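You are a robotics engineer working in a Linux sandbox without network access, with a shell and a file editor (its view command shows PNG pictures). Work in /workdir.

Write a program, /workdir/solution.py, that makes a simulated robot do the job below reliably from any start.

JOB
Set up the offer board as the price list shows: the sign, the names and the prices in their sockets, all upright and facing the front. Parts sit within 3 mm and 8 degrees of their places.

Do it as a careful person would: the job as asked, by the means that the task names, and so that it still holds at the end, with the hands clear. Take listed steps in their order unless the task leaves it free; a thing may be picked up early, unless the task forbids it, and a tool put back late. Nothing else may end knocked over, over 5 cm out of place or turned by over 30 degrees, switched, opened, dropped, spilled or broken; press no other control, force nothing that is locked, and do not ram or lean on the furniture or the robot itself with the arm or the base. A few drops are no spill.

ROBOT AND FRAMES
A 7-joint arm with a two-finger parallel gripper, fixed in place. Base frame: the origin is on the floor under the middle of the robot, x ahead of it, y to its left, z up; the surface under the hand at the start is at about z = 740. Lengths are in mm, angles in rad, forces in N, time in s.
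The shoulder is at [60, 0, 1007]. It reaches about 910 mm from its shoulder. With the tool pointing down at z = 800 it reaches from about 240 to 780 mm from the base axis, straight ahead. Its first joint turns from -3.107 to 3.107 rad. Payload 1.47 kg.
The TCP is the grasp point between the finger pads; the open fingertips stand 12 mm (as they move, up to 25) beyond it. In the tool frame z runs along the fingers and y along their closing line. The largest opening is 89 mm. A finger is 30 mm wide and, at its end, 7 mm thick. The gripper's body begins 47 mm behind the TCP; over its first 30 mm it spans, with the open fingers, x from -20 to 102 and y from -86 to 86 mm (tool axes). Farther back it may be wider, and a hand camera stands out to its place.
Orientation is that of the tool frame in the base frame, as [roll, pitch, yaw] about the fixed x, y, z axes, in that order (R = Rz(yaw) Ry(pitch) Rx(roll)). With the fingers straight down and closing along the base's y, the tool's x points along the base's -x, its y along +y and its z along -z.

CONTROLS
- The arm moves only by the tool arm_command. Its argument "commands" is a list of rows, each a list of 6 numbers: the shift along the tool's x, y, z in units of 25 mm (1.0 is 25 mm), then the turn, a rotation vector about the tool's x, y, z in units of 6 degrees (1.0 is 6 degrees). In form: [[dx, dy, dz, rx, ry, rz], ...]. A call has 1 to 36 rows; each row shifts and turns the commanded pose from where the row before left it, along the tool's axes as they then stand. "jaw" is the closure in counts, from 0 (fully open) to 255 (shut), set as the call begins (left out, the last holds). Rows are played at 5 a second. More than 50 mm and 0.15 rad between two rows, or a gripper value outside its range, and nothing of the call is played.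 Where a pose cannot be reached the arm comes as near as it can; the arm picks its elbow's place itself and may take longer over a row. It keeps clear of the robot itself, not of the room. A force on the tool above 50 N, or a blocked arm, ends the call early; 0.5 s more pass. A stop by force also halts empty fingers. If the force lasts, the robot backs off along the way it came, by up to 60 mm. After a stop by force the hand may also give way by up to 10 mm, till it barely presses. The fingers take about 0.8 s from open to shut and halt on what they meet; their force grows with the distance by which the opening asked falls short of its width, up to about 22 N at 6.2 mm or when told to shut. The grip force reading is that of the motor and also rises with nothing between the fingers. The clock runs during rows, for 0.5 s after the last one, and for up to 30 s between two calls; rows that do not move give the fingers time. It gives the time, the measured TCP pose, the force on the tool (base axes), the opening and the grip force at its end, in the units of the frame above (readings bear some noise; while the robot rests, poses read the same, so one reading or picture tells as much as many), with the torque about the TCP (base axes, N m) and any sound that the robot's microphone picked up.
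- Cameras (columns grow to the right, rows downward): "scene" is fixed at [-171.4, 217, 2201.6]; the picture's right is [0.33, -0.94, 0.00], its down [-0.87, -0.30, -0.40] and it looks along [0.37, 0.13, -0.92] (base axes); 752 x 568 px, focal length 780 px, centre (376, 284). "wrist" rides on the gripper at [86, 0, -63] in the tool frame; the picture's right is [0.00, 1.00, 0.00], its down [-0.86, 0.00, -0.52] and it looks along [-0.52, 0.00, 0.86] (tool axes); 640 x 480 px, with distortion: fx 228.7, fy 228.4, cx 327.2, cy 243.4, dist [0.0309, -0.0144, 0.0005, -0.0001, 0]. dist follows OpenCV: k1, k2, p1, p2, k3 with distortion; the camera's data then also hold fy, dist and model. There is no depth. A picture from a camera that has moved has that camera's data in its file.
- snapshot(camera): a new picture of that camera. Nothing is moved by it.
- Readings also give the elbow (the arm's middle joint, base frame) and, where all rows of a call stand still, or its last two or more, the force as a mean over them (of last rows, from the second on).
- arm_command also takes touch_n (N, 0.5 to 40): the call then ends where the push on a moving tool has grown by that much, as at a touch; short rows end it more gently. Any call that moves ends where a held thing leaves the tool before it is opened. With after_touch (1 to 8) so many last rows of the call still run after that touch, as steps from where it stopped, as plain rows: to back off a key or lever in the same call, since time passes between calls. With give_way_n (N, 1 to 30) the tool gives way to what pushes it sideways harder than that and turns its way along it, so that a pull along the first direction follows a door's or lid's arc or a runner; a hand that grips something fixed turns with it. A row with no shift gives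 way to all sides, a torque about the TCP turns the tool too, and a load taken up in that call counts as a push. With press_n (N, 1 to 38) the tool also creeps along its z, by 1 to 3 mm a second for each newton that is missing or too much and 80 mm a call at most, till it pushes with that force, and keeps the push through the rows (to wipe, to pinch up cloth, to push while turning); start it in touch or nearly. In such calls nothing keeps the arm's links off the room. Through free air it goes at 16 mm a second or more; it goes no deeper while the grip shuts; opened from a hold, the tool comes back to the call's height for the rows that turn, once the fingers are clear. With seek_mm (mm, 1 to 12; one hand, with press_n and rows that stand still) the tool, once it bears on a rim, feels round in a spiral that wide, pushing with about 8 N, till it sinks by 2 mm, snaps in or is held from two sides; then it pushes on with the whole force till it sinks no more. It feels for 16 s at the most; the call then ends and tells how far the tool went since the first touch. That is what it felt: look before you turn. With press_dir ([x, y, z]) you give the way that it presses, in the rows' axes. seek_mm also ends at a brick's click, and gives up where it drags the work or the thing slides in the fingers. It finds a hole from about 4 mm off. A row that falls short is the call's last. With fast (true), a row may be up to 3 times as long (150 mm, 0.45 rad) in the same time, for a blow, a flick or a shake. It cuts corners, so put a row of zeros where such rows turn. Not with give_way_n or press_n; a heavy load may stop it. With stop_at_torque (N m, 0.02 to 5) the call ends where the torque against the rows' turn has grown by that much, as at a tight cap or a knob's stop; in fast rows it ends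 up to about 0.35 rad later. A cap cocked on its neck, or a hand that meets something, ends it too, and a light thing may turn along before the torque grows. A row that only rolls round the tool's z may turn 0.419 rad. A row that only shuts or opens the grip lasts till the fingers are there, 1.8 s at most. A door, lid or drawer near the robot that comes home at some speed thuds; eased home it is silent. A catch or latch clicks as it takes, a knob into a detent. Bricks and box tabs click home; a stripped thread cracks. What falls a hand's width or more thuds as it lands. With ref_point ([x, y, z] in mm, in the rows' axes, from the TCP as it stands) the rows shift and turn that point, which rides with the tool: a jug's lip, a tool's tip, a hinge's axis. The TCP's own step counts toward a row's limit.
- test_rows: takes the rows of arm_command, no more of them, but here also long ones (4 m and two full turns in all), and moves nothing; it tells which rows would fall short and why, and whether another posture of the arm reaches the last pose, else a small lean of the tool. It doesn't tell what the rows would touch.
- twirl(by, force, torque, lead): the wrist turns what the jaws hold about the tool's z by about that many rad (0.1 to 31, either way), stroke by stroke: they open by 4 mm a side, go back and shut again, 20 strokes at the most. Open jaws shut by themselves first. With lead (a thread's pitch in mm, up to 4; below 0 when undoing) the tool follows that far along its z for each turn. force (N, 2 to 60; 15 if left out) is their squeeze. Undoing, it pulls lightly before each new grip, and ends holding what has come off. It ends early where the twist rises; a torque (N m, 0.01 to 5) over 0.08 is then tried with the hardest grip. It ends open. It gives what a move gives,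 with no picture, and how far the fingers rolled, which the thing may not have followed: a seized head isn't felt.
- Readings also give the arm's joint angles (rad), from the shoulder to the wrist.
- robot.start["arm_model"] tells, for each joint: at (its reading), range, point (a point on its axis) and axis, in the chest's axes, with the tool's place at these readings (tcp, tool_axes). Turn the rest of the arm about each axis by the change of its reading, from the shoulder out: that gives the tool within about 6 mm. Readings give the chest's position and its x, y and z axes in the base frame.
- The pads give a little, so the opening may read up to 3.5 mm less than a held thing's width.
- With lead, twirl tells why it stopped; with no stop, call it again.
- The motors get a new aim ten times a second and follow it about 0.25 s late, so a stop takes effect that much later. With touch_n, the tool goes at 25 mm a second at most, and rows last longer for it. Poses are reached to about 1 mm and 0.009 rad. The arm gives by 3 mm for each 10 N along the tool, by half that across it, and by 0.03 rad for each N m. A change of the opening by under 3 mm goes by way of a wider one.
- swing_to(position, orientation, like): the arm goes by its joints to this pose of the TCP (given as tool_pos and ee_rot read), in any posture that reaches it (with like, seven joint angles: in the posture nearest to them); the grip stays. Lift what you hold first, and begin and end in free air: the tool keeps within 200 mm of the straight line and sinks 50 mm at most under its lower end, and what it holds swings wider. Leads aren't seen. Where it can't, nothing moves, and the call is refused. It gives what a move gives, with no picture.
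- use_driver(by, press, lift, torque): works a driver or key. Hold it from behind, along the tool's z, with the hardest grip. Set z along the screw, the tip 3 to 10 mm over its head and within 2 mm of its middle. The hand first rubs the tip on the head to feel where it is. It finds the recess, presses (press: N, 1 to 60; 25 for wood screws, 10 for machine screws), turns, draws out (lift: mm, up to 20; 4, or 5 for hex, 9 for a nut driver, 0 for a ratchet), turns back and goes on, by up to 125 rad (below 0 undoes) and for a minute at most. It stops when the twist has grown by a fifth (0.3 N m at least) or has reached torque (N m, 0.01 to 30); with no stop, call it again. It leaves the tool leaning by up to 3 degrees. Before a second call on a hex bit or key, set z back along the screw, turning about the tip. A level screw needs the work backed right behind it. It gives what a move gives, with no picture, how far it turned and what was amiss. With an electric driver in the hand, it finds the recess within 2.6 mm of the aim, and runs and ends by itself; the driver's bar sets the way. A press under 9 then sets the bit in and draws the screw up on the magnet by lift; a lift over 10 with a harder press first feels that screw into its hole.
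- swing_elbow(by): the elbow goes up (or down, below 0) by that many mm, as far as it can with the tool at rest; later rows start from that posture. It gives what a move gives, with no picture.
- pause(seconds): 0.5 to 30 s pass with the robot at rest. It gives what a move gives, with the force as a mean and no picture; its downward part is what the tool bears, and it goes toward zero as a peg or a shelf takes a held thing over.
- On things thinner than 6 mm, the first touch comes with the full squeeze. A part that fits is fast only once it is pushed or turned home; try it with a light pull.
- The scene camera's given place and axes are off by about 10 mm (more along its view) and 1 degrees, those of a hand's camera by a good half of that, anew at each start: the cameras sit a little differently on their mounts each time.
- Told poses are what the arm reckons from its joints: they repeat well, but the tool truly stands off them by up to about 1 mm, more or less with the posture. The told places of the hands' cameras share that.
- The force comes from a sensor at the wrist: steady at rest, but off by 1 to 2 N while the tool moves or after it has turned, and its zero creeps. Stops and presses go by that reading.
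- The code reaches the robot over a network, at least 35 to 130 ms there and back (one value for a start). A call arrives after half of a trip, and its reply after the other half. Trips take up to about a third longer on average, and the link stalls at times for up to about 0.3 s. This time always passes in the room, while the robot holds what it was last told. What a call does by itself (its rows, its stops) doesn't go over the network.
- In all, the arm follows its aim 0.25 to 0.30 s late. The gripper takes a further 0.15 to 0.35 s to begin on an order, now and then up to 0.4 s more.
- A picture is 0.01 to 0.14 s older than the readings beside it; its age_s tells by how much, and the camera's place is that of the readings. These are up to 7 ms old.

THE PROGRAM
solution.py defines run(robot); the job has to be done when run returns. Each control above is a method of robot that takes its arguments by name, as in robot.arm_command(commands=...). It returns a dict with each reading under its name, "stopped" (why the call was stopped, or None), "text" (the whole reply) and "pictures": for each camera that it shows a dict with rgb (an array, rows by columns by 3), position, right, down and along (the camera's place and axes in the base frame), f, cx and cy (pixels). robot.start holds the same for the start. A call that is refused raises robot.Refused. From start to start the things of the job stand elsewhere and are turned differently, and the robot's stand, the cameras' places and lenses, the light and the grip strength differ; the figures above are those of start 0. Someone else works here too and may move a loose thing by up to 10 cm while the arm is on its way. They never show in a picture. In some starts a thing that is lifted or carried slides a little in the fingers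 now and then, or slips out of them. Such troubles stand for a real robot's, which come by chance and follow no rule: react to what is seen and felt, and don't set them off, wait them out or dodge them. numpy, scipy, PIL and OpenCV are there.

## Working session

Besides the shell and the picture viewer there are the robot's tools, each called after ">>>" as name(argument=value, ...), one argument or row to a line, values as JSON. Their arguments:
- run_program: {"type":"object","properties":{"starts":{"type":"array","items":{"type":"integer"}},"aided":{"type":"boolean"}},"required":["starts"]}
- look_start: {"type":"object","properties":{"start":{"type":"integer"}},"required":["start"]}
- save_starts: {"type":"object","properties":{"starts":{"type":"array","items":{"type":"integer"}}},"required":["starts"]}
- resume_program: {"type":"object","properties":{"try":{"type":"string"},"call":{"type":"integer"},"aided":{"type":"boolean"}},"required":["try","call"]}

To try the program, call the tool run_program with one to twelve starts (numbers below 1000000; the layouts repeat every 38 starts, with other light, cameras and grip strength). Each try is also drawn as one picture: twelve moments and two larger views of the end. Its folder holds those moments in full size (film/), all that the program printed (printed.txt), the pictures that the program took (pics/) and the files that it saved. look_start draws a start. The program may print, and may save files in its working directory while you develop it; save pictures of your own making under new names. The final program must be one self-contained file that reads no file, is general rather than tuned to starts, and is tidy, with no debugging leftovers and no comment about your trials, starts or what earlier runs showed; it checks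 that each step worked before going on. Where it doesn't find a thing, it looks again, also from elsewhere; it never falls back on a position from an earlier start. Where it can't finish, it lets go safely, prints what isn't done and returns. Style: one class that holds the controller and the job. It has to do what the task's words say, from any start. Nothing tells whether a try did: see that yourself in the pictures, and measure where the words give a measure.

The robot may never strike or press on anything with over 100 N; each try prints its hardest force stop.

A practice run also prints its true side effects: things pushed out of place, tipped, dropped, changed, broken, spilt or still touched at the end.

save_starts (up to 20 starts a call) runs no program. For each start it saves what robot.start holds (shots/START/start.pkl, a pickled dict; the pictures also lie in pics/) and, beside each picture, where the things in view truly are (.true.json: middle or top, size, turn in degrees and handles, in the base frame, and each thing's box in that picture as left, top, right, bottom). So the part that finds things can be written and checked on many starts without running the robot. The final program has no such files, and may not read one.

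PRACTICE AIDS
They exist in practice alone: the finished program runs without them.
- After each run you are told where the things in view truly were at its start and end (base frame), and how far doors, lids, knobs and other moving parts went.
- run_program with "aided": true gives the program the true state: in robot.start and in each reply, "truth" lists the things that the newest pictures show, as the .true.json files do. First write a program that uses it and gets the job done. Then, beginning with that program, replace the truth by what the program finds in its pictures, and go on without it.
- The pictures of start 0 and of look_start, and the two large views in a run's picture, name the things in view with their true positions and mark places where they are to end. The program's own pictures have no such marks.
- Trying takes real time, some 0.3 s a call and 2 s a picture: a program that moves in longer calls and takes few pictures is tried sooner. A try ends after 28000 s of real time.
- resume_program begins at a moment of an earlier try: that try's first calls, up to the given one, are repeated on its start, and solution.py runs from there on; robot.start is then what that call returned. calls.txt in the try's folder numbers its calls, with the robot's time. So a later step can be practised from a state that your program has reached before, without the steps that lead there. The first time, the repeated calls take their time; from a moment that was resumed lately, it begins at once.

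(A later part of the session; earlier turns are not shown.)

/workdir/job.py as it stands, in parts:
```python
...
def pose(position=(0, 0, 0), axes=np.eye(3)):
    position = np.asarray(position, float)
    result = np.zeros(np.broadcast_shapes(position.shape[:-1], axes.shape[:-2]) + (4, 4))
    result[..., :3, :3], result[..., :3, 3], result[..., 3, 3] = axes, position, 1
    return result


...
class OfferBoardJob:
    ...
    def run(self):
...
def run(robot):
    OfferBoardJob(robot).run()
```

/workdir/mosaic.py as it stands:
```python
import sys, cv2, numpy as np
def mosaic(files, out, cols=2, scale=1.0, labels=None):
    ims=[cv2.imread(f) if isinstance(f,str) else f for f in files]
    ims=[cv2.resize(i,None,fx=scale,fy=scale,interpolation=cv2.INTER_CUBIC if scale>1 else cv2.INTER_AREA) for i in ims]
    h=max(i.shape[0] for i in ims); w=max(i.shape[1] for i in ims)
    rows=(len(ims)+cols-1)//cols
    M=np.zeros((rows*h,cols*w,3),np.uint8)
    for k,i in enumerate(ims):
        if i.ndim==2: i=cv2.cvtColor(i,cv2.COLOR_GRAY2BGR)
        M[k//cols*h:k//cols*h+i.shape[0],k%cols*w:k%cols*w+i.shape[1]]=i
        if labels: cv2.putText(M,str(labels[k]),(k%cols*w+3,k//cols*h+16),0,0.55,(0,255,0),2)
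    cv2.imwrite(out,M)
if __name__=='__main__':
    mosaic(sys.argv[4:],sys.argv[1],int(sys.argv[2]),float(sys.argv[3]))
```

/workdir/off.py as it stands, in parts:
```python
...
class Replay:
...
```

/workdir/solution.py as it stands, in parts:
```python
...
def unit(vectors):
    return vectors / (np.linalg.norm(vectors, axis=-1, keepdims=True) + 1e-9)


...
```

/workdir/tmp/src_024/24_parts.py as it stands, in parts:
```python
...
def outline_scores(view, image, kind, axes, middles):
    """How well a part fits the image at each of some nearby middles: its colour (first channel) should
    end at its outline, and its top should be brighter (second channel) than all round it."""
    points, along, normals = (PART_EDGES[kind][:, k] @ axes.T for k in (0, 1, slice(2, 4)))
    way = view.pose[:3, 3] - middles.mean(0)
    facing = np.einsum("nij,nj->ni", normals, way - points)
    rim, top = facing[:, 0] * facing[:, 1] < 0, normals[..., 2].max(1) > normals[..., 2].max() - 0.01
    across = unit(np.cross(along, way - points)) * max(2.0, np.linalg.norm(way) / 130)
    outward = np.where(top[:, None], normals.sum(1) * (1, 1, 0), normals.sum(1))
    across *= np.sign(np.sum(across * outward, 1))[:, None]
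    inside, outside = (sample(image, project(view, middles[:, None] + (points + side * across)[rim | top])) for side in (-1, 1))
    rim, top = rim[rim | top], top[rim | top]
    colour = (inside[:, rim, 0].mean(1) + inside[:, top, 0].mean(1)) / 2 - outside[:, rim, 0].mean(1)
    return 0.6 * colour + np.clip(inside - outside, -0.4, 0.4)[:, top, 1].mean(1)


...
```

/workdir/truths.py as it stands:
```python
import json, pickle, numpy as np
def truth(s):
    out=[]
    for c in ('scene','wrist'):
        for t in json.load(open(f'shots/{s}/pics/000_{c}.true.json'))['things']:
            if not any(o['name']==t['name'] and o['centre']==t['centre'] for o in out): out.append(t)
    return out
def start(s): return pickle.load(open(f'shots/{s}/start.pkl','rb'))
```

```bash
cd /workdir && sed -n 420,800p src/40_job.py
```

```text
        if moved or distance < 1.3 * part.distance:
            part.pose, part.distance = frame, distance
        part.score = score if moved else max(score, part.score)
        if score > 1.3:
            part.votes += read_part(view, frame, part.kind, hiders)
        votes = part.votes + 0.1 * np.array([[(part.pose @ flip)[2, 2]] for flip in FLIPS])
        flip, label = np.unravel_index(votes.argmax(), votes.shape)
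        part.pose, part.votes = part.pose @ FLIPS[flip], part.votes[np.arange(4) ^ flip]
        sure = part.votes[0, label] > 0.8 and part.votes[0, label] - np.delete(part.votes, label).max() > 0.45
        part.label = LABELS[part.kind][label] if sure else None
        self.last_seen[part.label] = part.pose[:3, 3]

    def edge_fit(self, views, kind, start, spread, reaches, but=None):
        """Fits a part that may lie any way. Gives the pose, the support of its edges and their number."""
        hiders = self.furniture() + self.hiders(views[0], but)
        return fit_pose(start, views, [shade(view, PLAIN_CHANNELS[kind]) for view in views],
                        lambda view, frame: part_edges(view, frame, kind, hiders), spread, reaches)

    def shows(self, view, part):
        """How well a view bears out the pose of a part on the board or leaning; None if too little of it is in sight."""
        frame = part.pose if part.socket is None else self.socket_pose(part.socket, view.board)
        _, support, count = self.edge_fit([view], part.kind, frame, (0.35, 0.35, 0.2, 0.002, 0.002, 0.004), (3, 2, 1.5), part)
        self.log("  shows", part.label, round(support, 2), count)  # DEV
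        return support if count > 15 else None

    def forget(self, part):
        self.parts = [other for other in self.parts if other is not part]

    def lose(self, part):
        """Forgets a part and marks its place to be searched."""
        self.forget(part)
        self.strays.append((part.kind, part.pose[:3, 3]))

    def track_parts(self, view, kind):
        """Refits the loose parts of a kind, forgets those that are gone, and adds those that are new."""
        view.image = cv2.GaussianBlur(np.dstack([getattr(view.maps, kind), view.maps.bright]), (0, 0), 1.0)
        view.plain = shade(view, PLAIN_CHANNELS[kind])
        furniture, doubted, shaded = self.furniture(), [], []
        for part in [part for part in self.parts if part.kind == kind and part.socket is None]:
            hiders = furniture + self.hiders(view, part)
            distance = np.linalg.norm((part.pose - view.pose)[:3, 3])
            if distance > 600 or self.share_in_sight(view, part.pose, kind, hiders) < 0.8:
                continue
            if part.propped:
                if distance < 260 and (self.shows(view, part) or 1) < 0.55:
                    self.lose(part)
                else:
                    self.note(part, view, part.pose, part.score, hiders)
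                continue
            frame, score, support = self.fit_part(view, kind, part.pose, hiders)
            colour = sample(view.image, project(view, apply(part.pose, PART_EDGES[kind][:, 0] * 0.7)))[:, 0].mean()
            telling = colour < 0.15 or distance < max(1.1 * part.distance, 240)
            fair = score > (1.05 if support > 0.85 and part.label else 1.3)
            if fair:
                self.note(part, view, frame, score, hiders)
            if telling and not (score > 1.55 or fair and part.label):
                doubted.append(part)
                shaded += [part] * bool(score > 1.05 and part.score > 1.55)
        self.parts = [part for part in self.parts if not any(part is other for other in doubted)]
        for frame, score in self.new_sightings(view, kind):
            part = next((old for old in doubted if min(sum(apart(old.pose @ flip, frame)) for flip in FLIPS) < 15), None)
            if part is None:
                part = new_part(kind, frame)
                part.looks = max([old.looks for old in doubted if apart(old.pose, frame)[0] < 25], default=0)
            doubted = [old for old in doubted if old is not part]
            part.distance = np.inf
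            self.note(part, view, frame, score, furniture + self.hiders(view))
            self.parts.append(part)
            self.log("  new", kind, part.label, self.show(part.pose), round(score, 2), round(part.distance))  # DEV
        self.parts += [part for part in shaded if self.room_for(kind, part.pose, self.part_boxes()) > -4]
        for part in doubted:  # DEV
            self.log("  kept" if any(part is other for other in self.parts) else "  gone", kind, part.label, self.show(part.pose))  # DEV

    def new_sightings(self, view, kind):
        """Yields the pose and the score of each part that a patch of unexplained colour shows."""
        maps, level = view.maps, self.table_z + HALF[kind][2]
        seeds = {"sign": maps.red, "name": maps.white, "digit": maps.digit}[kind] > 0.5
        seeds = cv2.morphologyEx(seeds.astype(np.uint8), cv2.MORPH_CLOSE, np.ones((3, 3))) > 0
        seeds &= view.valid & ~cover(view, self.furniture(), 4) & ~cover(view, self.hiders(view), 5)
        count, patches, stats, _ = cv2.connectedComponentsWithStats(seeds.astype(np.uint8))
        for index in sorted(range(1, count), key=lambda index: -stats[index, cv2.CC_STAT_AREA])[:40]:
            patch = (patches == index) & ~cover(view, self.hiders(view), 5)
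            for _ in range(4):
                pixels = np.argwhere(patch)[:, ::-1]
                if len(pixels) < 12:
                    break
                middle = on_level(view, np.median(pixels, 0), level)[0]
                area = abs(np.linalg.det(np.diff(project(view, middle + [X, 0 * X, Y]), axis=0)))
                share = len(pixels) / area / (4 * HALF[kind][0] * HALF[kind][1])
                if not 0.3 < share < 25 or not self.on_table(view, middle, kind):
                    break
                if kind == "digit" and maps.red[patch].mean() > 0.7:
                    break
                hiders = self.furniture() + self.hiders(view)
                spread = pixels + np.r_[project(view, middle) - project(view, middle + HALF[kind][2] * Z)] * (kind == "name")
                starts = search_part(view, view.image, kind, np.r_[pixels, spread], self.ground(middle))
                frame, score, _ = max((self.fit_part(view, kind, start, hiders) for start in starts),
                                      key=lambda fit: fit[1] + 0.15 * abs(fit[0][2, 2]))
                whole = self.share_in_sight(view, frame, kind, hiders) > 0.8
                if not whole or score < 0.9 or self.room_for(kind, frame, hiders) < -6:
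                    break
                yield frame, score
                patch &= ~cover(view, [(frame, HALF[kind])], 5)

    def on_table(self, view, point, kind):
        """Whether a place is within reach, near enough to be seen well, and has the table or a tray round it."""
        if not 150 < np.linalg.norm((point - SHOULDER)[:2]) < 950 or np.linalg.norm(point - view.pose[:3, 3]) > 750:
            return False
        ring = np.r_[point[:2], self.table_z] + turn(Z, np.arange(0, 360, 15)) @ X * (HALF[kind][0] + 25)
        ring = ring[in_sight(view, ring) & ~screened(ring + Z, view.pose[:3, 3], self.furniture())]
        wood = sample(view.maps.wood, project(view, ring)) > 0.5
        return len(ring) > 3 and np.mean(wood | [self.ground(other) > self.table_z for other in ring]) > 0.3

    def unexplained(self, view, kind):
        """A map that is 1 where a kind's colour shows, -1 where it does not, and 0 where nothing can be told."""
        maps, known = view.maps, self.furniture()[len(STEPS):] + self.part_boxes() + peg_boxes(self.board)
        colour = 0.55 * maps.grey + 0.45 * maps.white if kind == "name" else maps.digit
        colour = 2 * cv2.morphologyEx(colour, cv2.MORPH_CLOSE, np.ones((5, 5))) - 1
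        if kind == "name":
            known += [box(self.board, (x - HALF[k][0], y - HALF[k][1], top - depth), (x + HALF[k][0], y + HALF[k][1], top - depth))
                      for k, x, y, top, depth in SOCKETS]
        return np.where(cover(view, known, 2), np.minimum(colour, 0), colour) * view.valid

    def odd_patches(self, view, kind, point):
        """Places near a point where a view shows more of a kind's colour than the known things account for."""
        seeds = cv2.morphologyEx(np.uint8(self.unexplained(view, kind) > 0.4), cv2.MORPH_OPEN, np.ones((3, 3)))
        _, _, stats, middles = cv2.connectedComponentsWithStats(seeds)
        eye, places = view.pose[:3, 3], []
        for area, pixel in zip(stats[1:, cv2.CC_STAT_AREA], middles[1:]):
            ray = np.linspace(eye, on_level(view, pixel, self.table_z)[0], 150)
            place = ray[np.argmax(np.min([box_distance(ray, *solid) for solid in self.obstacles()], 0) < 12)]
            share = area * (np.linalg.norm(place - eye) / view.lens[0, 0]) ** 2 / (4 * HALF[kind][0] * HALF[kind][1])
            distance = np.linalg.norm((place - point)[:2])
            if 0.2 < share < 12 and distance < 330 and (self.inland([place])[0] > 0 or self.on_table(view, place, kind)):
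                places.append((distance - 150 * min(share, 1), place))
        return [place for _, place in sorted(places, key=lambda entry: entry[0])]

    def pinpoint(self, kind, point):
        """Looks at a place from three sides for a part that may lie any way. Gives the part or None."""
        ways = np.array([(-0.7, -0.4, 1), (0.7, -0.4, 1), (0, 0.1, 1), (0.6, 0.5, 1), (-0.6, 0.5, 1)]) @ self.board[:3, :3].T
        ways = sorted(ways, key=lambda way: screened(point[None] + 5 * Z, point + 200 * way, self.furniture())[0])
        views = [self.look_at(point, way, 190 + HALF[kind][0], kinds=()) for way in ways[:3]]
        return self.work_out(kind, point, views)

    def work_out(self, kind, point, views):
        images = [cv2.GaussianBlur(self.unexplained(view, kind), (0, 0), 1.5) for view in views]
        fits = []
        for start in search_silhouettes(kind, views, images, point):
            frame, support, count = self.edge_fit(views, kind, start, (3, 3, 3, 0.1, 0.1, 0.1), (5, 4, 3, 2, 2, 1.5))
            fits.append((support * (count > 30), silhouette_scores(frame[None], kind, views, images)[0], frame))
        support, filled, frame = max(fits, key=lambda fit: fit[0] + 0.5 * fit[1])
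        self.log("  pinpoint", kind, self.show(frame), round(support, 2), round(filled, 2))  # DEV
        if support < 0.6 or self.room_for(kind, frame, self.obstacles()) < -14:
            return None
        part, hiders = new_part(kind, frame), self.furniture() + self.part_boxes()
        rest = self.ground(frame[:3, 3]) + abs(levelled(frame)[2, :3]) @ HALF[kind]
        part.propped = abs(frame[2, 3] - rest) > 3 or apart(frame, levelled(frame))[1] > 3
        for view in views:
            self.note(part, view, frame, 2.0, hiders)
        if part.label is None and support + filled / 2 < 0.8:
            return None
        self.parts.append(part)
        return part

    def hunt(self, kind, point):
        """Looks down on a place for a part of a kind, even if it is leaning or lies on the board."""
        self.set_opening(OPEN)
        view = self.look_at(np.r_[point[:2], self.table_z + 50 * self.over_board(point)], Z, 320)
        self.parts = [part for part in self.parts if part.kind != kind or part.score > 1.55 or part.socket is not None
                      or np.linalg.norm((part.pose[:3, 3] - point)[:2]) > 150]
        for place in self.odd_patches(view, kind, point)[:2]:
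            if self.pinpoint(kind, place):
                return

    # ------------------------------------------------------------ getting to know the table

    def survey_view(self, radius, azimuth, z, tilt):
        """Takes a picture from high up, or from where the hand is if the arm finds no way there."""
        if self.tool[2, 3] < 1140:
            self.move(shifted(self.tool, (1150 - self.tool[2, 3]) * Z))
        with contextlib.suppress(self.robot.Refused):
            self.swing(pose(polar(radius, azimuth, z), tool_axes(azimuth, tilt)))
        self.views.append(self.snapshot())
        return self.views[-1]

    def find_furniture(self):
        for view in self.views:
            self.aim_view(view)
            view.maps = colours(view, wood_tint(view, self.wood))
        middle, hiders = np.r_[self.board[:2, 3], self.table_z], board_boxes(self.board)
        self.stand, self.basket = find_list(self.views, middle, hiders), find_basket(self.views, middle, hiders)
        self.trays = [tray for tray in (find_tray(self.views, colour, middle, hiders) for colour in TRAYS) if tray]
        self.log("furniture", [f if f is None else self.show(f) for f in (self.stand, self.basket)], len(self.trays))  # DEV

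    def survey(self):
        """Finds the board and the furniture, calibrates the camera, reads the list and finds the parts."""
        sightings, self.views = [], []
        for number, (azimuth, tilt) in enumerate(((65, 28), (25, 28), (-15, 28), (-55, 35), (5, 45), (45, 45), (105, 35))):
            if number > 2 and sightings:
                break
            view = self.survey_view(440, azimuth, 1180, tilt)
            board = self.locate_board(view)
            if board is not None:
                sightings.append((view, board))
                self.board, self.wood = board, wood_tint(view)
        if not sightings:
            raise RuntimeError("the offer board was not found")
        for number, aside in enumerate((-25, 25, 65, -65)):
            self.survey_view(500, heading(self.board[:3, 3] - SHOULDER) + aside, 1200, 58)
            if number > 0:
                self.find_furniture()
                if self.stand is not None and self.basket is not None:
                    break
        self.calibrate_on_board(sightings)
        self.find_furniture()
        self.read_prices()
        for view in self.views:
            if view.tool[2, 0] < 0.75:
                for kind in ("sign", "name", "digit"):
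                    self.track_parts(view, kind)

    def calibrate_on_board(self, sightings):
        stations = ((85, 10, 215), (0, 32, 300), (-85, 5, 230), (-150, 0, 250), (-40, 25, 260), (40, 0, 280), (130, 10, 260),
                    (0, 15, 230), (-100, 15, 300), (60, 25, 320))
        for number, (yaw, tilt, height) in enumerate(stations):
            axes = tool_axes(heading(self.board[:3, 3] - SHOULDER) + yaw, tilt)
            tool = pose(apply(self.board, (0, -20, 58 + height)) - axes @ CAMERA, axes)
            if not self.reachable(tool[None], self.obstacles())[0][0] or clearance(tool[None], self.carried(), self.obstacles()) < 30:
                continue
            with contextlib.suppress(RuntimeError):
                self.travel(tool)
            view = self.snapshot()
            board = self.locate_board(view, self.board)
            if board is not None:
                self.board = board
                sightings.append((view, board))
            if number >= 3 and any(self.calibrate(sightings[first:]) for first in range(len(sightings) - 3)):
                return
        raise RuntimeError("the camera could not be calibrated on the board")

    def read_prices(self):
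        """Reads the list from the views so far, and from further ones while it is not found or not clear."""
        for aside in (0, -25, 25, -45, 45, None):
            labels = [None] if self.stand is None else read_list(self.views, self.stand)
            if None not in labels:
                self.wanted = labels + list(LABELS["sign"])
                return
            if aside is None:
                raise RuntimeError("the price list could not be read")
            with contextlib.suppress(RuntimeError):
                if self.stand is None:
                    self.survey_view(560, heading(self.board[:3, 3] - SHOULDER) + aside, 1200, 50)
                else:
                    way = self.stand[:3, :3] @ turn(Z, aside) @ (0, -1, 1.2)
                    self.views.append(self.look_at(apply(self.stand @ SHEET, (0, 140, 0)), way, 350))
            self.find_furniture()

    # ------------------------------------------------------------ finding a part

    def examine(self, part):
        """Looks at a part from where its print is most likely to show."""
        top, front = part.pose[:3, 2], -part.pose[:3, 1]
        printed = front if part.kind == "sign" else top + front * 0.5 * (abs(top[2]) < 0.5 or top[2] < 0)
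        aside = printed * (1, 1, 0)
        if np.linalg.norm(aside) < 0.3:
            aside = 0.25 * unit((SHOULDER - part.pose[:3, 3]) * (1, 1, 0))
        way = Z + turn(Z, (0, 30, -30, 180, 90, -90)[part.looks % 6]) @ aside * (0.8 + 0.1 * part.looks)
        part.looks += 1
        self.set_opening(OPEN)
        self.log("examine", part.kind, self.show(part.pose), part.looks)  # DEV
        self.look_at(part.pose[:3, 3], way, 200)

    def litter(self):
        """A part that has come to lie on the board, where it may be in the way, or None."""
        while True:
            while self.strays:
                self.hunt(*self.strays.pop())
            part = next((part for part in self.parts if part.propped and not part.stuck
                         and self.over_board(part.pose[:3, 3])), None)
            if part is None or part.label is not None or part.looks >= 2:
                return part
            self.examine(part)

    def find(self, kind, label):
        """The part to move next on the way to one with the label. Unread parts are examined, and stood up if they
        lie so that they cannot be read; after that the table is searched anew."""
        places = [place for place in (self.last_seen.get(label), self.board[:3, 3]) if place is not None]
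        around = np.concatenate([polar(radius, [0, -35, -70, 35, 65, 90], self.table_z) for radius in (420, 640)])
        places += list(around[self.inland(around) > -120])
        index = LABELS[kind].index(label)
        while (litter := self.litter()) is None:
            loose = [part for part in self.parts if part.kind == kind and part.socket is None and not part.stuck]
            matches = [part for part in loose if part.label == label]
            unread = [part for part in loose if part.label is None and part.looks < 6]
            fallen = [part for part in loose if part.label is None and abs(part.pose[2, 2]) < 0.9 and part.score > 1.55]
            if matches:
                return min(matches, key=lambda part: np.linalg.norm((part.pose - self.board)[:2, 3]) - 300 * part.pose[2, 2])
            if fallen and not unread:
                return fallen[0]
            if not unread and not places:
                raise LookupError("it was not found where the fingers can take it")
            with contextlib.suppress(RuntimeError):
                if unread:
                    self.examine(min(unread, key=lambda part: part.looks - part.votes[:, index].max() + part.votes.max()
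                                     - part.score + apart(part.pose, self.tool)[0] / 500))
                else:
                    self.hunt(kind, places.pop(0))
        return litter

    # ------------------------------------------------------------ planning a move

    def fits(self, tools, openings, obstacles, margin=2.0):
        """Which poses the hand reaches and leaves, at the given openings, without touching anything."""
        good = np.zeros(len(tools), bool)
        for opening in np.unique(openings):
            chosen = np.flatnonzero(openings == opening)
            for way in (tools, backed(tools, 30), shifted(tools, 30 * Z), backed(tools, 70)):
                if len(chosen):
                    chosen = chosen[clearance(way[chosen], hand_boxes(opening), obstacles) > margin]
            good[chosen] = True
        for way in (tools, backed(tools, 70), shifted(tools, 70 * Z)):
            if good.any():
                good[good] = self.reachable(way[good], obstacles)[0]
        return good

    def takes(self, part, frame, costs, skew=(0, 0)):
        """Yields ways to take a part at a pose, cheapest first and some at a time: grips, tool poses, openings.

        With a skew (degrees of turn about the vertical, and of roll) the pads close at an angle to the part:
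        they turn it into line, or hold it by two edges.
        """
        grips, obstacles, angle = all_grips(part.kind), self.obstacles(part), np.radians(np.hypot(*skew))
        order = np.argsort(costs)[:np.isfinite(costs).sum()]
        for chosen in filter(len, np.split(order, 60 * np.cumsum(1 + np.arange(24) // 3))):
            tools = frame @ grips.poses[chosen]
            pads = pose(tools[:, :3, 3] + 15 * tools[:, :3, 2])
            turns = np.radians(skew[0] * Z + skew[1] * unit(np.cross(Z, tools[:, :3, 1])))
            tools = pads @ pose(axes=Rotation.from_rotvec(turns).as_matrix()) @ np.linalg.inv(pads) @ tools
            corners = np.linalg.inv(tools)[:, 1] @ frame @ np.c_[CORNERS * HALF[part.kind], np.ones(8)].T
            span = np.minimum(grips.widths[chosen] / np.cos(angle) + 38 * np.tan(angle), 2 * np.ceil(abs(corners).max(1)))
            roomy = self.fits(tools, span + 18, obstacles)
            good = roomy.copy()
            good[~roomy] = self.fits(tools[~roomy], span[~roomy] + 8, obstacles)
            ranks = np.argsort(costs[chosen] + 0.4 * ~roomy)
            ranks = ranks[good[ranks]]
            if len(ranks):
                yield chosen[ranks], tools[ranks], (span + np.where(roomy, 18, 8))[ranks]

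    def first_move(self, part, takes, target):
        """The first of the takes whose grip also serves to set the part down at the target, or None."""
        grips, obstacles = all_grips(part.kind), self.obstacles(part)
        for chosen, tools, openings in takes:
            good = np.flatnonzero(self.fits(target @ grips.poses[chosen], grips.widths[chosen] + 8, obstacles, 3))
            if len(good):
                grip = chosen[good[0]]
                return Record(tool=tools[good[0]], opening=openings[good[0]], grip=grips.poses[grip], width=grips.widths[grip],
                              target=target, socket=None)
        return None

    def resting_costs(self, kind, frame):
        return grip_costs(kind, frame, frame[2, 3] - abs(frame[2, :3]) @ HALF[kind])

    def socket_costs(self, kind, socket):
        """Only a grip near its middle holds a part true enough for its socket."""
        grips = all_grips(kind)
        costs = 1.5 * grip_costs(kind, self.socket_pose(socket), self.table_z + SOCKETS[socket][3]) + (grips.widths > 20)
        return np.where(abs(grips.poses[:, 0, 3]) < HALF[kind][0] / 3 + 9, costs, np.inf)

    def free_spots(self, part, near):
        """Open places on the table or in a tray, within easy reach, the best first."""
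        spots = np.concatenate([polar(radius, np.arange(-80, 110, 1500 / radius), self.table_z + 11)
                                for radius in range(320, 621, 25)])
        unsearched, inland = [(pose(place), np.array([30, 30, 300])) for _, place in self.strays], self.inland(spots)
        room = [np.min([box_distance(spots, frame, half) for frame, half in boxes], 0)
                for boxes in (self.raised(part) + unsearched, self.furniture() + self.part_boxes(part))]
        merit = np.minimum(room[1], 110) + np.minimum(inland, 100) / 2 - np.linalg.norm((spots - near)[:, :2], axis=1) / 8
        merit -= abs(np.linalg.norm((spots - SHOULDER)[:, :2], axis=1) - 460) / 5
        return spots[[index for index in np.argsort(-merit) if room[0][index] > 32 and inland[index] > 40]]

    def stops(self, part, axes, near):
        """Yields poses in which a part may be stood down for a new grip."""
```

```bash
cd /workdir && cat off.py dev.py build.py; ls runs/039_start2197 | head; ls runs/039_start2197/pics | wc -l
```

```text
import glob, pickle, time, sys, types, json
import numpy as np
np.set_printoptions(precision=2,suppress=True,linewidth=200)
src=''.join(open(f).read() for f in sorted(glob.glob('/workdir/src/*.py')))
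open('/workdir/job.py','w').write(src)
from job import *
import job, traceback; job.traceback=traceback
from truths import *
from mosaic import mosaic
def show(frame):
    a = frame[:3, :3]
    return "[%.0f %.0f %.0f|yaw %.0f up %.2f %.2f %.2f]" % (*frame[:3, 3], heading(a[:, 0]) if abs(a[2, 0]) < .97 else heading(a[:, 1]) - 90, *a[2])
OfferBoardJob.show=staticmethod(show); OfferBoardJob.log=lambda s,*a: print(*a) if getattr(s,'verbose',0) else None
OfferBoardJob.keep_state=lambda s: None
def tool_of(r): return pose(r['tool_pos'],Rotation.from_euler('xyz',r['ee_rot']).as_matrix())
def load(st,run='005'):
    L=pickle.load(open(f'/workdir/runs/{run}_start{st}/log.pkl','rb'))
    J=OfferBoardJob(types.SimpleNamespace(start=start(st%38)))
    for t,r,s in L:
        if 'wrist' not in s['pictures'] or r is None: continue
        v=make_view(s['pictures']['wrist'],tool_of(r),r['grip_width']); v.tag=t; v.truth=s.get('truth'); J.aim_view(v); J.views.append(v)
    J.wood=wood_tint(J.views[1])
    for v in J.views: v.wood=wood_tint(v,J.wood)
    return J
def true_board(v):
    t=[t for t in v.truth if t['name']=='offer board'][0]; return np.array([*t['centre'][:2],t['yaw']])
def xyy(b): return np.array([b[0,3],b[1,3],heading(b[:3,0])])
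SETS=(25,22,6,19,7,18,14,3)
ALL=SETS+(13,15,21,28,32,37)
def loadc(st):
    J=load(st,"005" if st in SETS else "006"); J.mount,J.board,J.table_z=pickle.load(open(f'/workdir/tmp/cal{st}.pkl','rb')); J.calibrated=True
    for v in J.views: J.aim_view(v)
    return J
WORD=dict(zip('zero one two three four five six seven eight nine'.split(),'0123456789'))
def true_parts(st,v=None):
    """upright parts etc. from the union of start truth and the view's truth"""
    T=list(v.truth) if v is not None else []
    out=[]
    for t in T:
        n=t['name']
        if 'block' in n or 'sign' in n:
            kind='sign' if 'sign' in n else 'name' if 'name' in n else 'digit'
            label='SPECIAL OFFER' if kind=='sign' else n.replace(' name block','').upper() if kind=='name' else WORD[n.split()[1]]
            out.append(Record(kind=kind,label=label,tilt=t['tilt'],pose=level_pose(*t['centre'],t['yaw']),raw=t))
    return out
def true_thing(v,name):
    for t in v.truth:
        if t['name']==name: return t
def draw_box(im,v,frame,half,col,scale=1,org=(0,0)):
    P=(project(v,apply(frame,CORNERS*half))-org+.5)*scale-.5
    for i in range(8):
        for b in (1,2,4):
            if not i&b: cv2.line(im,tuple(np.round(P[i]*16).clip(-1e6,1e6).astype(int)),tuple(np.round(P[i|b]*16).clip(-1e6,1e6).astype(int)),col,1,cv2.LINE_AA,4)
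def crop(v,point,r=40,scale=4,img=None):
    c=project(v,np.array(point)).round().astype(int)-r
    src=v.rgb[...,::-1] if img is None else cv2.cvtColor((img*255).clip(0,255).astype(np.uint8),cv2.COLOR_GRAY2BGR)
    im=cv2.warpAffine(np.ascontiguousarray(src),np.float32([[1,0,-c[0]],[0,1,-c[1]]]),(2*r,2*r))
    return cv2.resize(im,None,fx=scale,fy=scale,interpolation=cv2.INTER_CUBIC),c
def replay_views(run):
    st,calls=pickle.load(open(f'/workdir/runs/{run}/calls.pkl','rb')); r=st; V=[None]
    for i,(name,k,rep) in enumerate(calls):
        if 'tool_pos' in rep: r=rep
        if name=='snapshot':
            p=dict(list(rep['pictures'].values())[0]); p['rgb']=cv2.imdecode(p['rgb'],1)
            v=make_view(p,tool_of(r),r['grip_width']); v.truth=rep.get('truth'); v.call=i+1; v.reading=r; V.append(v)
    return st,calls,V
def gam(v,g=.75): return (255*(v.rgb[...,::-1]/255.)**g).astype(np.uint8)
class Replay:
    class Refused(Exception): pass
    def __init__(s, run):
        s.start, s.calls = pickle.load(open(f'/workdir/runs/{run}/calls.pkl','rb')); s.i = 0
    def __getattr__(s, name):
        def call(**k):
            n, kk, r = s.calls[s.i]; s.i += 1
            assert n == name, (n, name, s.i)
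            if name == 'snapshot':
                r = {**r, 'pictures': {c: {**p, 'rgb': cv2.imdecode(p['rgb'], 1)} for c, p in r['pictures'].items()}}
            return r
        return call
def job_at(run, k, cache={}):
    """the job as it stood when picture k was taken, and that view (with maps)"""
    if run not in cache:
        cache.clear(); cache[run]=replay_views(run)+(pickle.load(open(f'/workdir/runs/{run}/states.pkl','rb')),)
    st,calls,V,S=cache[run]
    import copy
    J=OfferBoardJob(types.SimpleNamespace(start=st)); vars(J).update(copy.deepcopy(S[k])); v=copy.copy(V[k]); J.reading=v.reading; J.aim_view(v)
    if J.wood is not None: v.maps=colours(v,wood_tint(v,J.wood))
    return J,v
def states(run): return pickle.load(open(f'/workdir/runs/{run}/states.pkl','rb'))

def wrapped(d): return (d+180)%360-180


# ---- practice only
import copy, pickle, time, traceback
np.set_printoptions(precision=1, suppress=True, linewidth=200)
def _show(frame):
    a = frame[:3, :3]
    return "[%.0f %.0f %.0f|yaw %.0f up %.2f %.2f %.2f]" % (*frame[:3, 3], heading(a[:, 0]) if abs(a[2, 0]) < .97 else heading(a[:, 1]) - 90, *a[2])
class _Spy:
    def __init__(s, robot): s.r = robot; s.start = robot.start; s.Refused = robot.Refused; s.calls = []; s.out = open('log.txt', 'w', buffering=1); s.time = 0; s.pic = 0
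    def __getattr__(s, name):
        def call(**k):
            r = getattr(s.r, name)(**k)
            keep = {a: b for a, b in r.items() if a != 'pictures' or name == 'snapshot'}
            if name == 'snapshot':
                s.pic += 1
                keep['pictures'] = {c: {**p, 'rgb': cv2.imencode('.png', p['rgb'])[1]} for c, p in r['pictures'].items()}
                print('-- picture', s.pic, 'call', len(s.calls) + 1, 't', s.time, file=s.out)
            s.calls.append((name, k, keep)); s.time = r.get('time', s.time)
            if r.get('stopped') and 'touch_n' not in k and 'seek_mm' not in k: print('STOPPED', name, r['stopped'], file=s.out)
            if 'would fall short' in r: print('SHORT', r['would fall short'], file=s.out)
            extra = [l for l in r.get('text', '').split('\n') if 'sound' in l or 'heard' in l]
            if extra: print('SOUND', extra, file=s.out)
            return r
        return call
def run(robot):
    spy = _Spy(robot)
    OfferBoardJob.log = lambda self, *a: print(*a, file=spy.out)
    OfferBoardJob.show = staticmethod(_show)
    states = [None]
    def keep(self):
        states.append(copy.deepcopy({k: v for k, v in vars(self).items() if k not in ('robot', 'views', 'reading')}))
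    OfferBoardJob.keep_state = keep
    t = time.process_time()
    try:
        job = OfferBoardJob(spy)
        if 'RESUME' in globals():
            def miss(entry):
                r = entry[2]
                return abs(r['time'] - robot.start['time']) / 10 + np.abs(np.subtract(r['tool_pos'], robot.start['tool_pos'])).sum()
            name, picture, _ = min(RESUME, key=miss)
            folder = '/workdir/runs/%s/' % name
            spy.start = pickle.load(open(folder + 'calls.pkl', 'rb'))[0]
            vars(job).update(pickle.load(open(folder + 'states.pkl', 'rb'))[picture])
        globals().get('experiment', OfferBoardJob.run)(job)
    except Exception:
        print(traceback.format_exc()[-700:]); print(traceback.format_exc(), file=spy.out)
    print('cpu %.0f s, robot %.0f s, %d pictures' % (time.process_time() - t, spy.time, spy.pic))
    pickle.dump(({a: b for a, b in spy.start.items() if a != 'pictures'}, spy.calls), open('calls.pkl', 'wb'))
    pickle.dump(states, open('states.pkl', 'wb'))
import glob,sys,re
src=''.join(open(f).read() for f in sorted(glob.glob('/workdir/src/*.py')))
if len(sys.argv)>1 and sys.argv[1]=='final': src=''.join(l for l in src.splitlines(True) if not l.rstrip().endswith('# DEV'))
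else: src+=open('/workdir/dev.py').read()
if len(sys.argv)>2:
    src+='\n'+open(sys.argv[2]).read()
    import pickle
    R=[]
    for a in sys.argv[3:]:
        run,pic=a.split(':'); calls=pickle.load(open(f'/workdir/runs/{run}/calls.pkl','rb'))[1]
        i=[i for i,c in enumerate(calls) if c[0]=='snapshot'][int(pic)-1]
        while 'tool_pos' not in calls[i][2]: i-=1
        R.append((run,int(pic),{k:calls[i][2][k] for k in ('time','tool_pos')})); print('resume',run,'at call',i+1)
    if R: src+='\nRESUME=%r\n'%R
open('/workdir/solution.py','w').write(src)
compile(src,'solution.py','exec')
calls.pkl
calls.txt
film
film.png
log.txt
pics
printed.txt
solution.py
states.pkl
138
```

```bash
cd /workdir && cat > t60.py <<'EOF'
from off import *
import warnings
orig=job.outline_scores
def spy(view,image,kind,axes,middles):
    with warnings.catch_warnings(record=True) as w:
        warnings.simplefilter('always')
        r=orig(view,image,kind,axes,middles)
    if w:
        print('WARN',kind,'axes',axes.round(2).tolist(),'middles',middles[:2],'eye',view.pose[:3,3], 'caller', traceback.extract_stack()[-3].name, traceback.extract_stack()[-2].name)
    return r
job.outline_scores=spy
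R=Replay('039_start2197')
J=OfferBoardJob(R)
try: J.run()
except Exception as e: print('ended',repr(e)[:200])
EOF
time python t60.py 2>&1 | head -20
```

```text
WARN sign axes [[0.0, -0.1, 0.99], [0.0, 0.99, 0.1], [-1.0, 0.0, 0.0]] middles [[543.   318.   823.88]
 [543.   321.   823.88]] eye [577.99 344.14 893.17] caller new_sightings search_part
WARN sign axes [[0.0, -0.21, 0.98], [0.0, 0.98, 0.21], [-1.0, 0.0, 0.0]] middles [[543.   318.   823.88]
 [543.   321.   823.88]] eye [577.99 344.14 893.17] caller new_sightings search_part
WARN sign axes [[0.0, -0.31, 0.95], [0.0, 0.95, 0.31], [-1.0, 0.0, 0.0]] middles [[543.   318.   823.88]
 [543.   321.   823.88]] eye [577.99 344.14 893.17] caller new_sightings search_part
WARN sign axes [[0.0, -0.41, 0.91], [0.0, 0.91, 0.41], [-1.0, 0.0, 0.0]] middles [[543.   318.   823.88]
 [543.   321.   823.88]] eye [577.99 344.14 893.17] caller new_sightings search_part
WARN sign axes [[0.0, -0.5, 0.87], [0.0, 0.87, 0.5], [-1.0, 0.0, 0.0]] middles [[543.   318.   823.88]
 [543.   321.   823.88]] eye [577.99 344.14 893.17] caller new_sightings search_part
The offer board is set up.
real	0m42.669s
user	0m40.791s
sys	0m1.048s
```

```bash
cd /workdir && sed -n 800,1214p src/40_job.py
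```

```text
        """Yields poses in which a part may be stood down for a new grip."""
        obstacles, used = self.raised(part), []
        for spot in self.free_spots(part, near):
            if len(used) < 8 and all(np.linalg.norm(spot - other) > 60 for other in used):
                yaws = heading(spot - SHOULDER) + np.array([0, 180, 45, -135, -45, 135, 90, -90])
                frames = pose((*spot[:2], self.ground(spot) + abs(axes[2]) @ HALF[part.kind]), turn(Z, yaws) @ axes)
                frames = frames[self.room_for(part.kind, frames, obstacles) > 15]
                used += [spot] * bool(len(frames))
                yield from frames

    def into_socket(self, part, frame, costs, socket):
        """The move that takes a part at a pose straight into its socket, or None."""
        takes = self.takes(part, frame, costs + self.socket_costs(part.kind, socket))
        move = self.first_move(part, takes, self.entry_pose(socket))
        if move is not None:
            move.socket = socket
        return move

    def stopovers(self, part, frame, costs, axes, skew=(0, 0), most=None):
        """Yields moves that take a part at a pose and stand it down elsewhere, turned as the axes say."""
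        takes = list(itertools.islice(self.takes(part, frame, costs + self.resting_costs(part.kind, pose(axes=axes)), skew), 2))
        for stop in itertools.islice(self.stops(part, axes, frame[:3, 3]), most if takes else 0):
            if sum(apart(stop, frame)) > 25 and (move := self.first_move(part, takes, stop)):
                yield move

    def leads_on(self, part, stop, socket):
        """Whether a part that is stood down so can next be set into its socket, or at least be stood upright."""
        costs = all_grips(part.kind).costs + self.resting_costs(part.kind, stop)
        if stop[2, 2] < 0.5:
            return any(self.stopovers(part, stop, costs, UPRIGHT, most=16))
        return socket is None or self.into_socket(part, stop, costs, socket) is not None

    def plan(self, part, socket):
        """The next move for a part: into its socket, or upright, or so that it can be stood upright, or just into
        the open. With no socket it stays off the board. Gives None if the fingers cannot take it."""
        kind, tools = part.kind, part.pose @ all_grips(part.kind).poses
        costs = all_grips(kind).costs + self.resting_costs(kind, part.pose) + differences(backed(tools, 70), self.tool) / 500
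        costs += 2 * (self.missed(tools) + self.missed(backed(tools, 70)))
        if socket is not None and (move := self.into_socket(part, part.pose, costs, socket)):
            return move
        helpful = [axes for axes in RESTS[:1 if part.pose[2, 2] > 0.5 else None]
                   if np.isfinite(self.resting_costs(kind, pose(axes=axes)) + self.resting_costs(kind, np.eye(4))).any()]
        for skews in SKEWS[:1 if part.socket is not None else 2 if part.propped or kind == "digit" else 3]:
            for axes, skew in itertools.product(helpful, skews):
                for move in self.stopovers(part, part.pose, costs, axes, skew):
                    if self.leads_on(part, move.target, socket):
                        return move
            for axes, skew in itertools.product(RESTS, skews):
                for move in self.stopovers(part, part.pose, costs, axes, skew):
                    return move
        return None

    def slides(self, part):
        """Untried shifts by which a part can slide without meeting anything or falling, the shortest first."""
        half, obstacles, shifts = HALF[part.kind], self.obstacles(part), []
        lengths, depth = np.arange(0, 121, 3.0), abs(part.pose[2, :3]) @ half + 5
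        for way in self.board[:3, :3] @ turn(Z, np.arange(0, 360, 45)) @ X:
            path = shifted(part.pose, lengths[:, None] * way)
            gaps = box_gaps(path[:, None], half[None], *map(np.array, zip(*obstacles)))[:, 0]
            free = (gaps > np.minimum(gaps[0], 0) - 2).all(1)
            ahead = path[:, :3, 3] + 10 * way
            free[1:] &= screened(ahead, ahead - depth * Z, obstacles)[1:]
            longest = lengths[np.logical_and.accumulate(free)].max()
            if not self.missed(pose([part.pose[:3, 3] + 30 * way]))[0]:
                shifts += [length * way for length in {min(longest, 24), longest} if length >= 9]
        return sorted(shifts, key=np.linalg.norm)

    def stroke(self, part, slide):
        """The first and the last pose of the shut fingers as they push a part through a slide, or None."""
        way, own, obstacles, hand = unit(slide), [(part.pose, HALF[part.kind])], self.obstacles(part), hand_boxes(0)
        choices = grid(range(0, 360, 90), (0, 20, -20, 40), (0, -5, 5, -10, 10), (-4, 2, 8, 13))
        choices = choices[np.argsort(abs(choices[:, 1:] + (0, 0, 4)) @ (0.2, 1, 0.5))]
        axes = np.array([tool_axes(heading(way) + yaw, tilt) for yaw, tilt, _, _ in choices])
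        tools = pose(part.pose[:3, 3] + choices[:, 2:] @ [np.cross(Z, way), Z] - fingertip(0) * axes[:, :, 2], axes)
        good = clearance(tools, hand[:6], own) < -4
        while (touching := clearance(tools, hand, own) < 4).any():
            tools[touching, :3, 3] -= 2 * way
        ends = shifted(tools, slide + 5 * way)
        for share, rise in itertools.product(np.linspace(0, 1, 6), (0, 30, 70)):
            if good.any():
                poses = shifted(tools[good] + share * (ends - tools)[good], rise * Z)
                good[good] = clearance(poses, hand, obstacles if share else obstacles + own) > 1.5
        for poses in (tools, ends, shifted(tools, 70 * Z)):
            if good.any():
                good[good] = self.reachable(poses[good], obstacles)[0] & (self.missed(poses[good]) == 0)
        return (tools[good][0], ends[good][0]) if good.any() else None

    # ------------------------------------------------------------ handling a part

    def approach(self, part, socket, move):
        """Brings the open hand near a part and gives the move as planned anew from a look there, or None."""
        for _ in range(3):
            station, label = backed(move.tool, 70), part.label
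            wide = clearance(station[None], hand_boxes(70), self.obstacles())[0] > 6
            self.set_opening(max(move.opening, 70) if wide else move.opening)
            if sum(apart(self.tool, station)) > 25:
                self.travel(station)
            else:
                self.move(station, station)
            self.look()
            if part.label != label or not any(part is other for other in self.parts):
                self.misses.append(station)
                return None
            move = self.plan(part, socket)
            if move is None or sum(apart(self.tool, backed(move.tool, 70))) < 25:
                break
        return move

    def pick(self, part, move):
        station = backed(move.tool, 70)
        if sum(apart(self.tool, station)) > 25:
            self.travel(station)
        self.set_opening(move.opening)
        self.move(backed(move.tool, 55))
        self.misses.append(move.tool)
        if self.move(move.tool, stride=5, touch_n=6) and apart(self.tool, move.tool)[0] > 2.5:
            self.move(station, stride=15)
            raise RuntimeError("the fingers met something on the way to the part")
        self.set_opening(0)
        self.forget(part)
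        self.log("picked", self.reading["grip_width"], move.width)  # DEV
        excess = self.reading["grip_width"] - move.width
        if not -5 < excess < (11 if move.socket is None else 2):
            self.lose(part)
            self.set_opening(move.opening)
            self.move(station, stride=15)
            raise RuntimeError("the part is not between the pads")
        self.misses.clear()
        part.in_hand = np.linalg.inv(move.grip) if excess < 2 else np.linalg.inv(self.tool) @ part.pose
        part.width, self.held = move.width, part
        part.propped, part.socket, part.looks = False, None, 0
        self.move(shifted(self.tool, 25 * Z), stride=12)

    def check_hold(self, view):
        """Measures how the part lies in the fingers: it may have slid down or turned between the pads."""
        part, image = self.held, shade(view, PLAIN_CHANNELS[self.held.kind])
        closing, pads = abs(part.in_hand[1, :3]), pose(15 * Z)
        fingers = [(frame, half - 0.8) for frame, half in hand_boxes(max(part.width, view.opening) + 1, view.tool)[:10]]
        bare = Record(**{**vars(view), "valid": view.framed})
        spread = np.r_[1 - 0.85 * closing, 0.002 + HALF[part.kind].max() / 2500 * closing]
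        best = 0.5
        for slide, angle in itertools.product((0, 3, 6, 10, 15, 21, 28), (0, -8, 8, -18, 18)):
            turned = pads @ pose(axes=turn(Y, angle)) @ np.linalg.inv(pads) @ part.in_hand
            start = view.tool @ shifted(turned, -slide * view.tool[2, :3] * (1, 0, 1))
            frame, support, count = fit_pose(start, [bare], [image], lambda _, frame: held_edges(bare, frame, part.kind, fingers),
                                             spread, (4, 3, 2, 1.5))
            merit = support - 0.003 * slide - 0.2 * (angle != 0) / (1 + (part.kind != "digit"))
            if merit > best and count > 12:
                best, in_hand = merit, np.linalg.inv(view.tool) @ frame
        if best > 0.5:
            self.log("  hold", round(best, 2), (in_hand - part.in_hand)[:3, 3], round(apart(in_hand, part.in_hand)[1], 1))  # DEV
            part.in_hand = in_hand
        else:  # DEV
            self.log("  hold UNSEEN")  # DEV

    def holding(self, frame, rise=0.0):
        """The tool's pose that holds the part so far above a pose."""
        return shifted(frame, rise * Z) @ np.linalg.inv(self.held.in_hand)

    def height_over(self, target):
        return (self.tool @ self.held.in_hand - target)[2, 3]

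    def line_up(self, socket):
        """Holds the part above its socket. Gives the pose to lower it to, as the last picture shows the board."""
        for _ in range(4):
            self.travel(self.holding(self.entry_pose(socket), 70), descend=False)
            view = self.look()
            self.check_hold(view)
            if view.board is None:
                view = self.overview()
                self.travel(self.holding(self.entry_pose(socket), 70), descend=False)
            seat = self.entry_pose(socket, view.board)
            if not self.fits(self.holding(seat)[None], np.array([self.held.width + 4]), self.obstacles(), 0)[0]:
                raise RuntimeError("the part cannot be set in as it is held")
            self.log("  line up", step_between(self.tool, self.holding(seat)) * [1, 1, 1, 57, 57, 57], "lean", round(57 * seat[2, 1], 1))  # DEV
            if np.linalg.norm((self.holding(seat) - self.tool)[:2, 3]) < 40:
                return seat
        raise RuntimeError("the part could not be lined up with its socket")

    def lower(self, target, rim):
        """Lowers the held part onto a target by touch."""
        self.move(self.holding(target, max(self.height_over(target), rim + 22)), stride=20)
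        if not self.move(self.holding(target, rim + 5), stride=5, touch_n=5):
            self.move(self.holding(target, -5), stride=2.5, touch_n=7)
        self.log("  lowered", round(self.height_over(target), 1), step_between(self.holding(target), self.tool)[:2])  # DEV

    def probe(self, socket, seat):
        """Where the part bears on the rim, looks again and feels for the opening round about. Tells whether it went in."""
        depth, view = SOCKETS[socket][4], self.look(kinds=())
        self.check_hold(view)
        if apart(seat, self.entry_pose(socket))[0] > 5:
            return False
        seat, tried = self.entry_pose(socket, view.board), [self.tool]
        for x, y in PROBES:
            aim = seat @ pose((x, y, 0))
            if not SEATED < self.height_over(seat) < depth + 5:
                break
            if all(np.linalg.norm((self.holding(aim) - tool)[:2, 3]) > 0.8 for tool in tried):
                self.move(shifted(self.tool, 3 * Z), self.holding(aim, depth + 3), self.holding(aim, depth + 3))
                self.move(self.holding(aim, -5), stride=2.5, touch_n=7)
                self.log("  probed", x, y, round(self.height_over(seat), 1))  # DEV
        return self.height_over(seat) <= SEATED

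    def release(self):
        part, self.held = self.held, None
        part.pose, part.distance = levelled(self.tool @ part.in_hand), 300
        self.parts.append(part)
        self.set_opening(max(part.width, self.reading["grip_width"]) + 8)
        self.move(backed(self.tool, 30), backed(self.tool, 70), stride=15)
        return part

    def insert(self, socket):
        """Sets the held part into its socket, lets go and looks whether it sits there."""
        for _ in range(2):
            seat = self.line_up(socket)
            self.lower(seat, SOCKETS[socket][4])
            if self.height_over(seat) < 2 or self.probe(socket, seat):
                part = self.release()
                self.seat(part, socket)
                if (self.shows(self.look(), part) or 0) < 0.87:
                    self.doubt(part)
                return
            self.move(shifted(self.tool, 15 * Z), stride=12)
        self.strays += [(kind, seat[:3, 3]) for kind in ("name", "digit")]
        raise RuntimeError("the part does not go into its socket")

    def seat(self, part, socket):
        part.socket, part.pose, part.propped = socket, self.socket_pose(socket), False

    def in_place(self, frame, socket):
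        corners = CORNERS * HALF[SOCKETS[socket][0]]
        return abs(apply(frame, corners) - apply(self.socket_pose(socket), corners)).max() < SEATED

    def doubt(self, part):
        """Finds out afresh how a part lies that was thought to be seated."""
        self.forget(part)
        self.set_opening(max(self.opening, 40))
        found = self.pinpoint(part.kind, part.pose[:3, 3])
        if found is None:
            self.lose(part)
        elif found.label is None and any(self.in_place(found.pose @ flip, part.socket) for flip in FLIPS):
            self.forget(found)
            self.parts.append(part)

    def stand_down(self, target):
        """Stands the held part on the table or in a tray. If it does not land as expected, it is looked for anew."""
        self.travel(self.holding(target, 25), descend=False)
        self.check_hold(self.look())
        if self.room_for(self.held.kind, target, self.part_boxes()) < 5:
            raise RuntimeError("another part stands where this one is to be put down")
        self.lower(target, 0)
        gap = abs(self.height_over(target))
        if gap > HALF[self.held.kind][2] + 5:
            self.strays += [(kind, target[:3, 3]) for kind in ("name", "digit")]
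            raise RuntimeError("something is in the way where the part is to be put down")
        part = self.release()
        if gap > 5:
            self.lose(part)

    def put_down(self):
        """Stands the held part on a free place, whichever way up the grip allows."""
        part = self.held
        for axes in RESTS:
            for stop in self.stops(part, axes, self.tool[:3, 3]):
                if self.fits(self.holding(stop)[None], np.array([part.width + 8]), self.obstacles())[0]:
                    return self.stand_down(stop)
        raise RuntimeError("there is no place to put the part down")

    def carry(self, part, socket):
        """Makes the next move with a part, after a look at any place it is to be stood on. Tells whether there is one."""
        move = self.plan(part, socket)
        if move is None:
            return False
        if move.socket is None:
            self.set_opening(OPEN)
            self.look_at(move.target[:3, 3], Z, 300)
        move = self.approach(part, socket, move)
        if move is not None:
            self.log("move", self.show(move.tool), "open", round(move.opening), "to", move.socket,  # DEV
                     self.show(move.target) if move.socket is None else "", "grip", move.grip[:3, 3])  # DEV
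            self.pick(part, move)
            if move.socket is None:
                self.stand_down(move.target)
            else:
                self.insert(socket)
        return True

    def push(self, part, slide):
        """Slides a part with the shut fingers, as far as it goes easily. Tells whether they can get at it."""
        stroke = self.stroke(part, slide)
        if stroke is None:
            return False
        first, last = stroke
        self.log("PUSH", slide @ self.board[:3, :3], self.show(first))  # DEV
        self.set_opening(0)
        self.travel(shifted(first, 70 * Z))
        self.misses.append(first)
        if not self.move(first, stride=5, touch_n=5):
            self.misses.append(pose(part.pose[:3, 3] + 30 * unit(slide)))
            self.move(last, stride=4, touch_n=4)
        self.log("  pushed to", apart(self.tool, last)[0])  # DEV
        part.pose = shifted(part.pose, (self.tool - first)[:3, 3] * (1, 1, 0))
        self.lose(part)
        back = shifted(self.tool, -3 * unit(slide))
        self.move(back, shifted(back, 70 * Z), stride=15)
        return True

    def loosen(self, part):
        """Makes room round a part that the fingers cannot take: slides it along or takes a neighbour away."""
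        slides, costs = self.slides(part), all_grips(part.kind).costs + self.resting_costs(part.kind, part.pose)
        self.log("LOOSEN", len(slides))  # DEV
        for slide in slides:
            if next(self.takes(part, shifted(part.pose, slide), costs), None) and self.push(part, slide):
                return
        others = [other for other in self.parts if other is not part and other.label in self.wanted]
        gaps = [self.room_for(other.kind, other.pose, [(part.pose, HALF[part.kind])]) for other in others]
        if any(self.carry(others[index], None) for index in np.argsort(gaps) if gaps[index] < 25):
            return
        part.stuck = not any(self.push(part, slide) for slide in reversed(slides))

    def serve(self, socket):
        """Makes one move towards filling a socket."""
        part = self.find(SOCKETS[socket][0], self.wanted[socket])
        self.log("serve", socket, part.label, self.show(part.pose))  # DEV
        homes = [home for home in (socket, *range(len(SOCKETS))) if self.wanted[home] == part.label and not self.seated(home)]
        for home in homes:
            if self.in_place(part.pose, home):
                return self.seat(part, home)
        others = self.part_boxes(part) + peg_boxes(self.board)
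        homes = [home for home in homes if self.room_for(part.kind, self.socket_pose(home), others) > 0]
        if not self.carry(part, homes[0] if homes else None):
            self.loosen(part)

    def recover(self):
        """After a mishap: rises, puts down what is still held, and looks at what lies below."""
        below = np.r_[self.tool[:2, 3], self.table_z]
        if self.held is None:
            self.set_opening(max(self.opening, 12))
        self.move(shifted(self.tool, 30 * Z), stride=15)
        if self.held is not None:
            self.put_down()
        elif not self.strays:
            self.look_at(below, Z, 300)

    def fill(self, socket):
        """Works at a socket till it is filled, and tells whether it is."""
        for _ in range(15):
            try:
                if self.held is not None:
                    self.put_down()
                self.serve(socket)
            except LookupError as trouble:
                self.log("NOT FOUND", traceback.format_exc()[-300:])  # DEV
                print(f"'{self.wanted[socket]}': {trouble}")
                break
            except Exception as mishap:
                print(f"'{self.wanted[socket]}': {mishap}")
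                self.log("MISHAP", mishap, self.show(self.tool), "" if type(mishap) is RuntimeError else traceback.format_exc())  # DEV
                with contextlib.suppress(RuntimeError, self.robot.Refused):
                    self.recover()
            if self.seated(socket):
                return True
        return False

    def fill_all(self):
        """Fills the sockets from the lowest step up, also those that had to be emptied again on the way."""
        failed = []
        for _ in range(3 * len(SOCKETS)):
            socket = next((socket for socket in range(len(SOCKETS)) if not self.seated(socket) and socket not in failed), None)
            if socket is not None and not self.fill(socket):
                failed.append(socket)

    def inspect(self):
        """Looks the board over from the front; a part that does not show in its socket is looked at closely."""
        self.set_opening(OPEN)
        above, views = self.overview().tool, []
        for part in [part for part in self.parts if part.socket is not None]:
            oblique = [view for view in views if unit((view.pose - part.pose)[:3, 3])[2] < 0.94]
            if not any((self.shows(view, part) or 0) > 0.8 for view in oblique):
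                views.append(self.look_at(part.pose[:3, 3], self.board[:3, :3] @ (0, -0.6, 1), 230))
                if (self.shows(views[-1], part) or 0) < 0.75:
                    self.doubt(part)
        self.travel(above)

    def let_go(self):
        """Leaves the hand empty and well above the table."""
        with contextlib.suppress(RuntimeError, self.robot.Refused):
            if self.held is not None:
                self.put_down()
        with contextlib.suppress(RuntimeError, self.robot.Refused):
            if self.held is not None:
                self.move(shifted(self.tool, (self.table_z - self.tool[2, 3]) * Z), stride=5, touch_n=5)
                self.release()
            self.move(shifted(self.tool, max(self.table_z + 230 - self.tool[2, 3], 0) * Z), stride=20)

    def run(self):
        sockets = range(len(SOCKETS))
        for _ in range(4):
            try:
                if None in self.wanted:
                    self.survey()
                self.fill_all()
                self.inspect()
                if all(map(self.seated, sockets)):
                    break
            except Exception as mishap:
                self.log("FATAL", traceback.format_exc())  # DEV
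                print(f"Interrupted: {mishap}")
        self.let_go()
        missing = [self.wanted[socket] or f"socket {socket + 1}" for socket in sockets if not self.seated(socket)]
        print(f"Not done: {', '.join(missing)}" if missing else "The offer board is set up.")


def run(robot):
    OfferBoardJob(robot).run()
```

```bash
cd /workdir && python - <<'EOF'
p='src/24_parts.py'; s=open(p).read()
a="""normals[..., 2].max(1) > normals[..., 2].max() - 0.01
    across = unit(np.cross(along, way - points))"""
b="""normals[..., 2].max(1) > normals[..., 2].max() - 0.01
    if not rim.any():
        return -np.ones(len(middles))
    across = unit(np.cross(along, way - points))"""
assert s.count(a)==1
open(p,'w').write(s.replace(a,b))
EOF
python t60.py 2>&1 | head; python build.py final && python unused.py; cp solution.py tmp/final_2.py; grep -n "DEV\|self.log\|open(\|pickle\|truth" solution.py; wc solution.py
```

```text
The offer board is set up.
unused def __init__
unused attr name 284
unused const _
unused const _
  1974  13327 110171 solution.py
```

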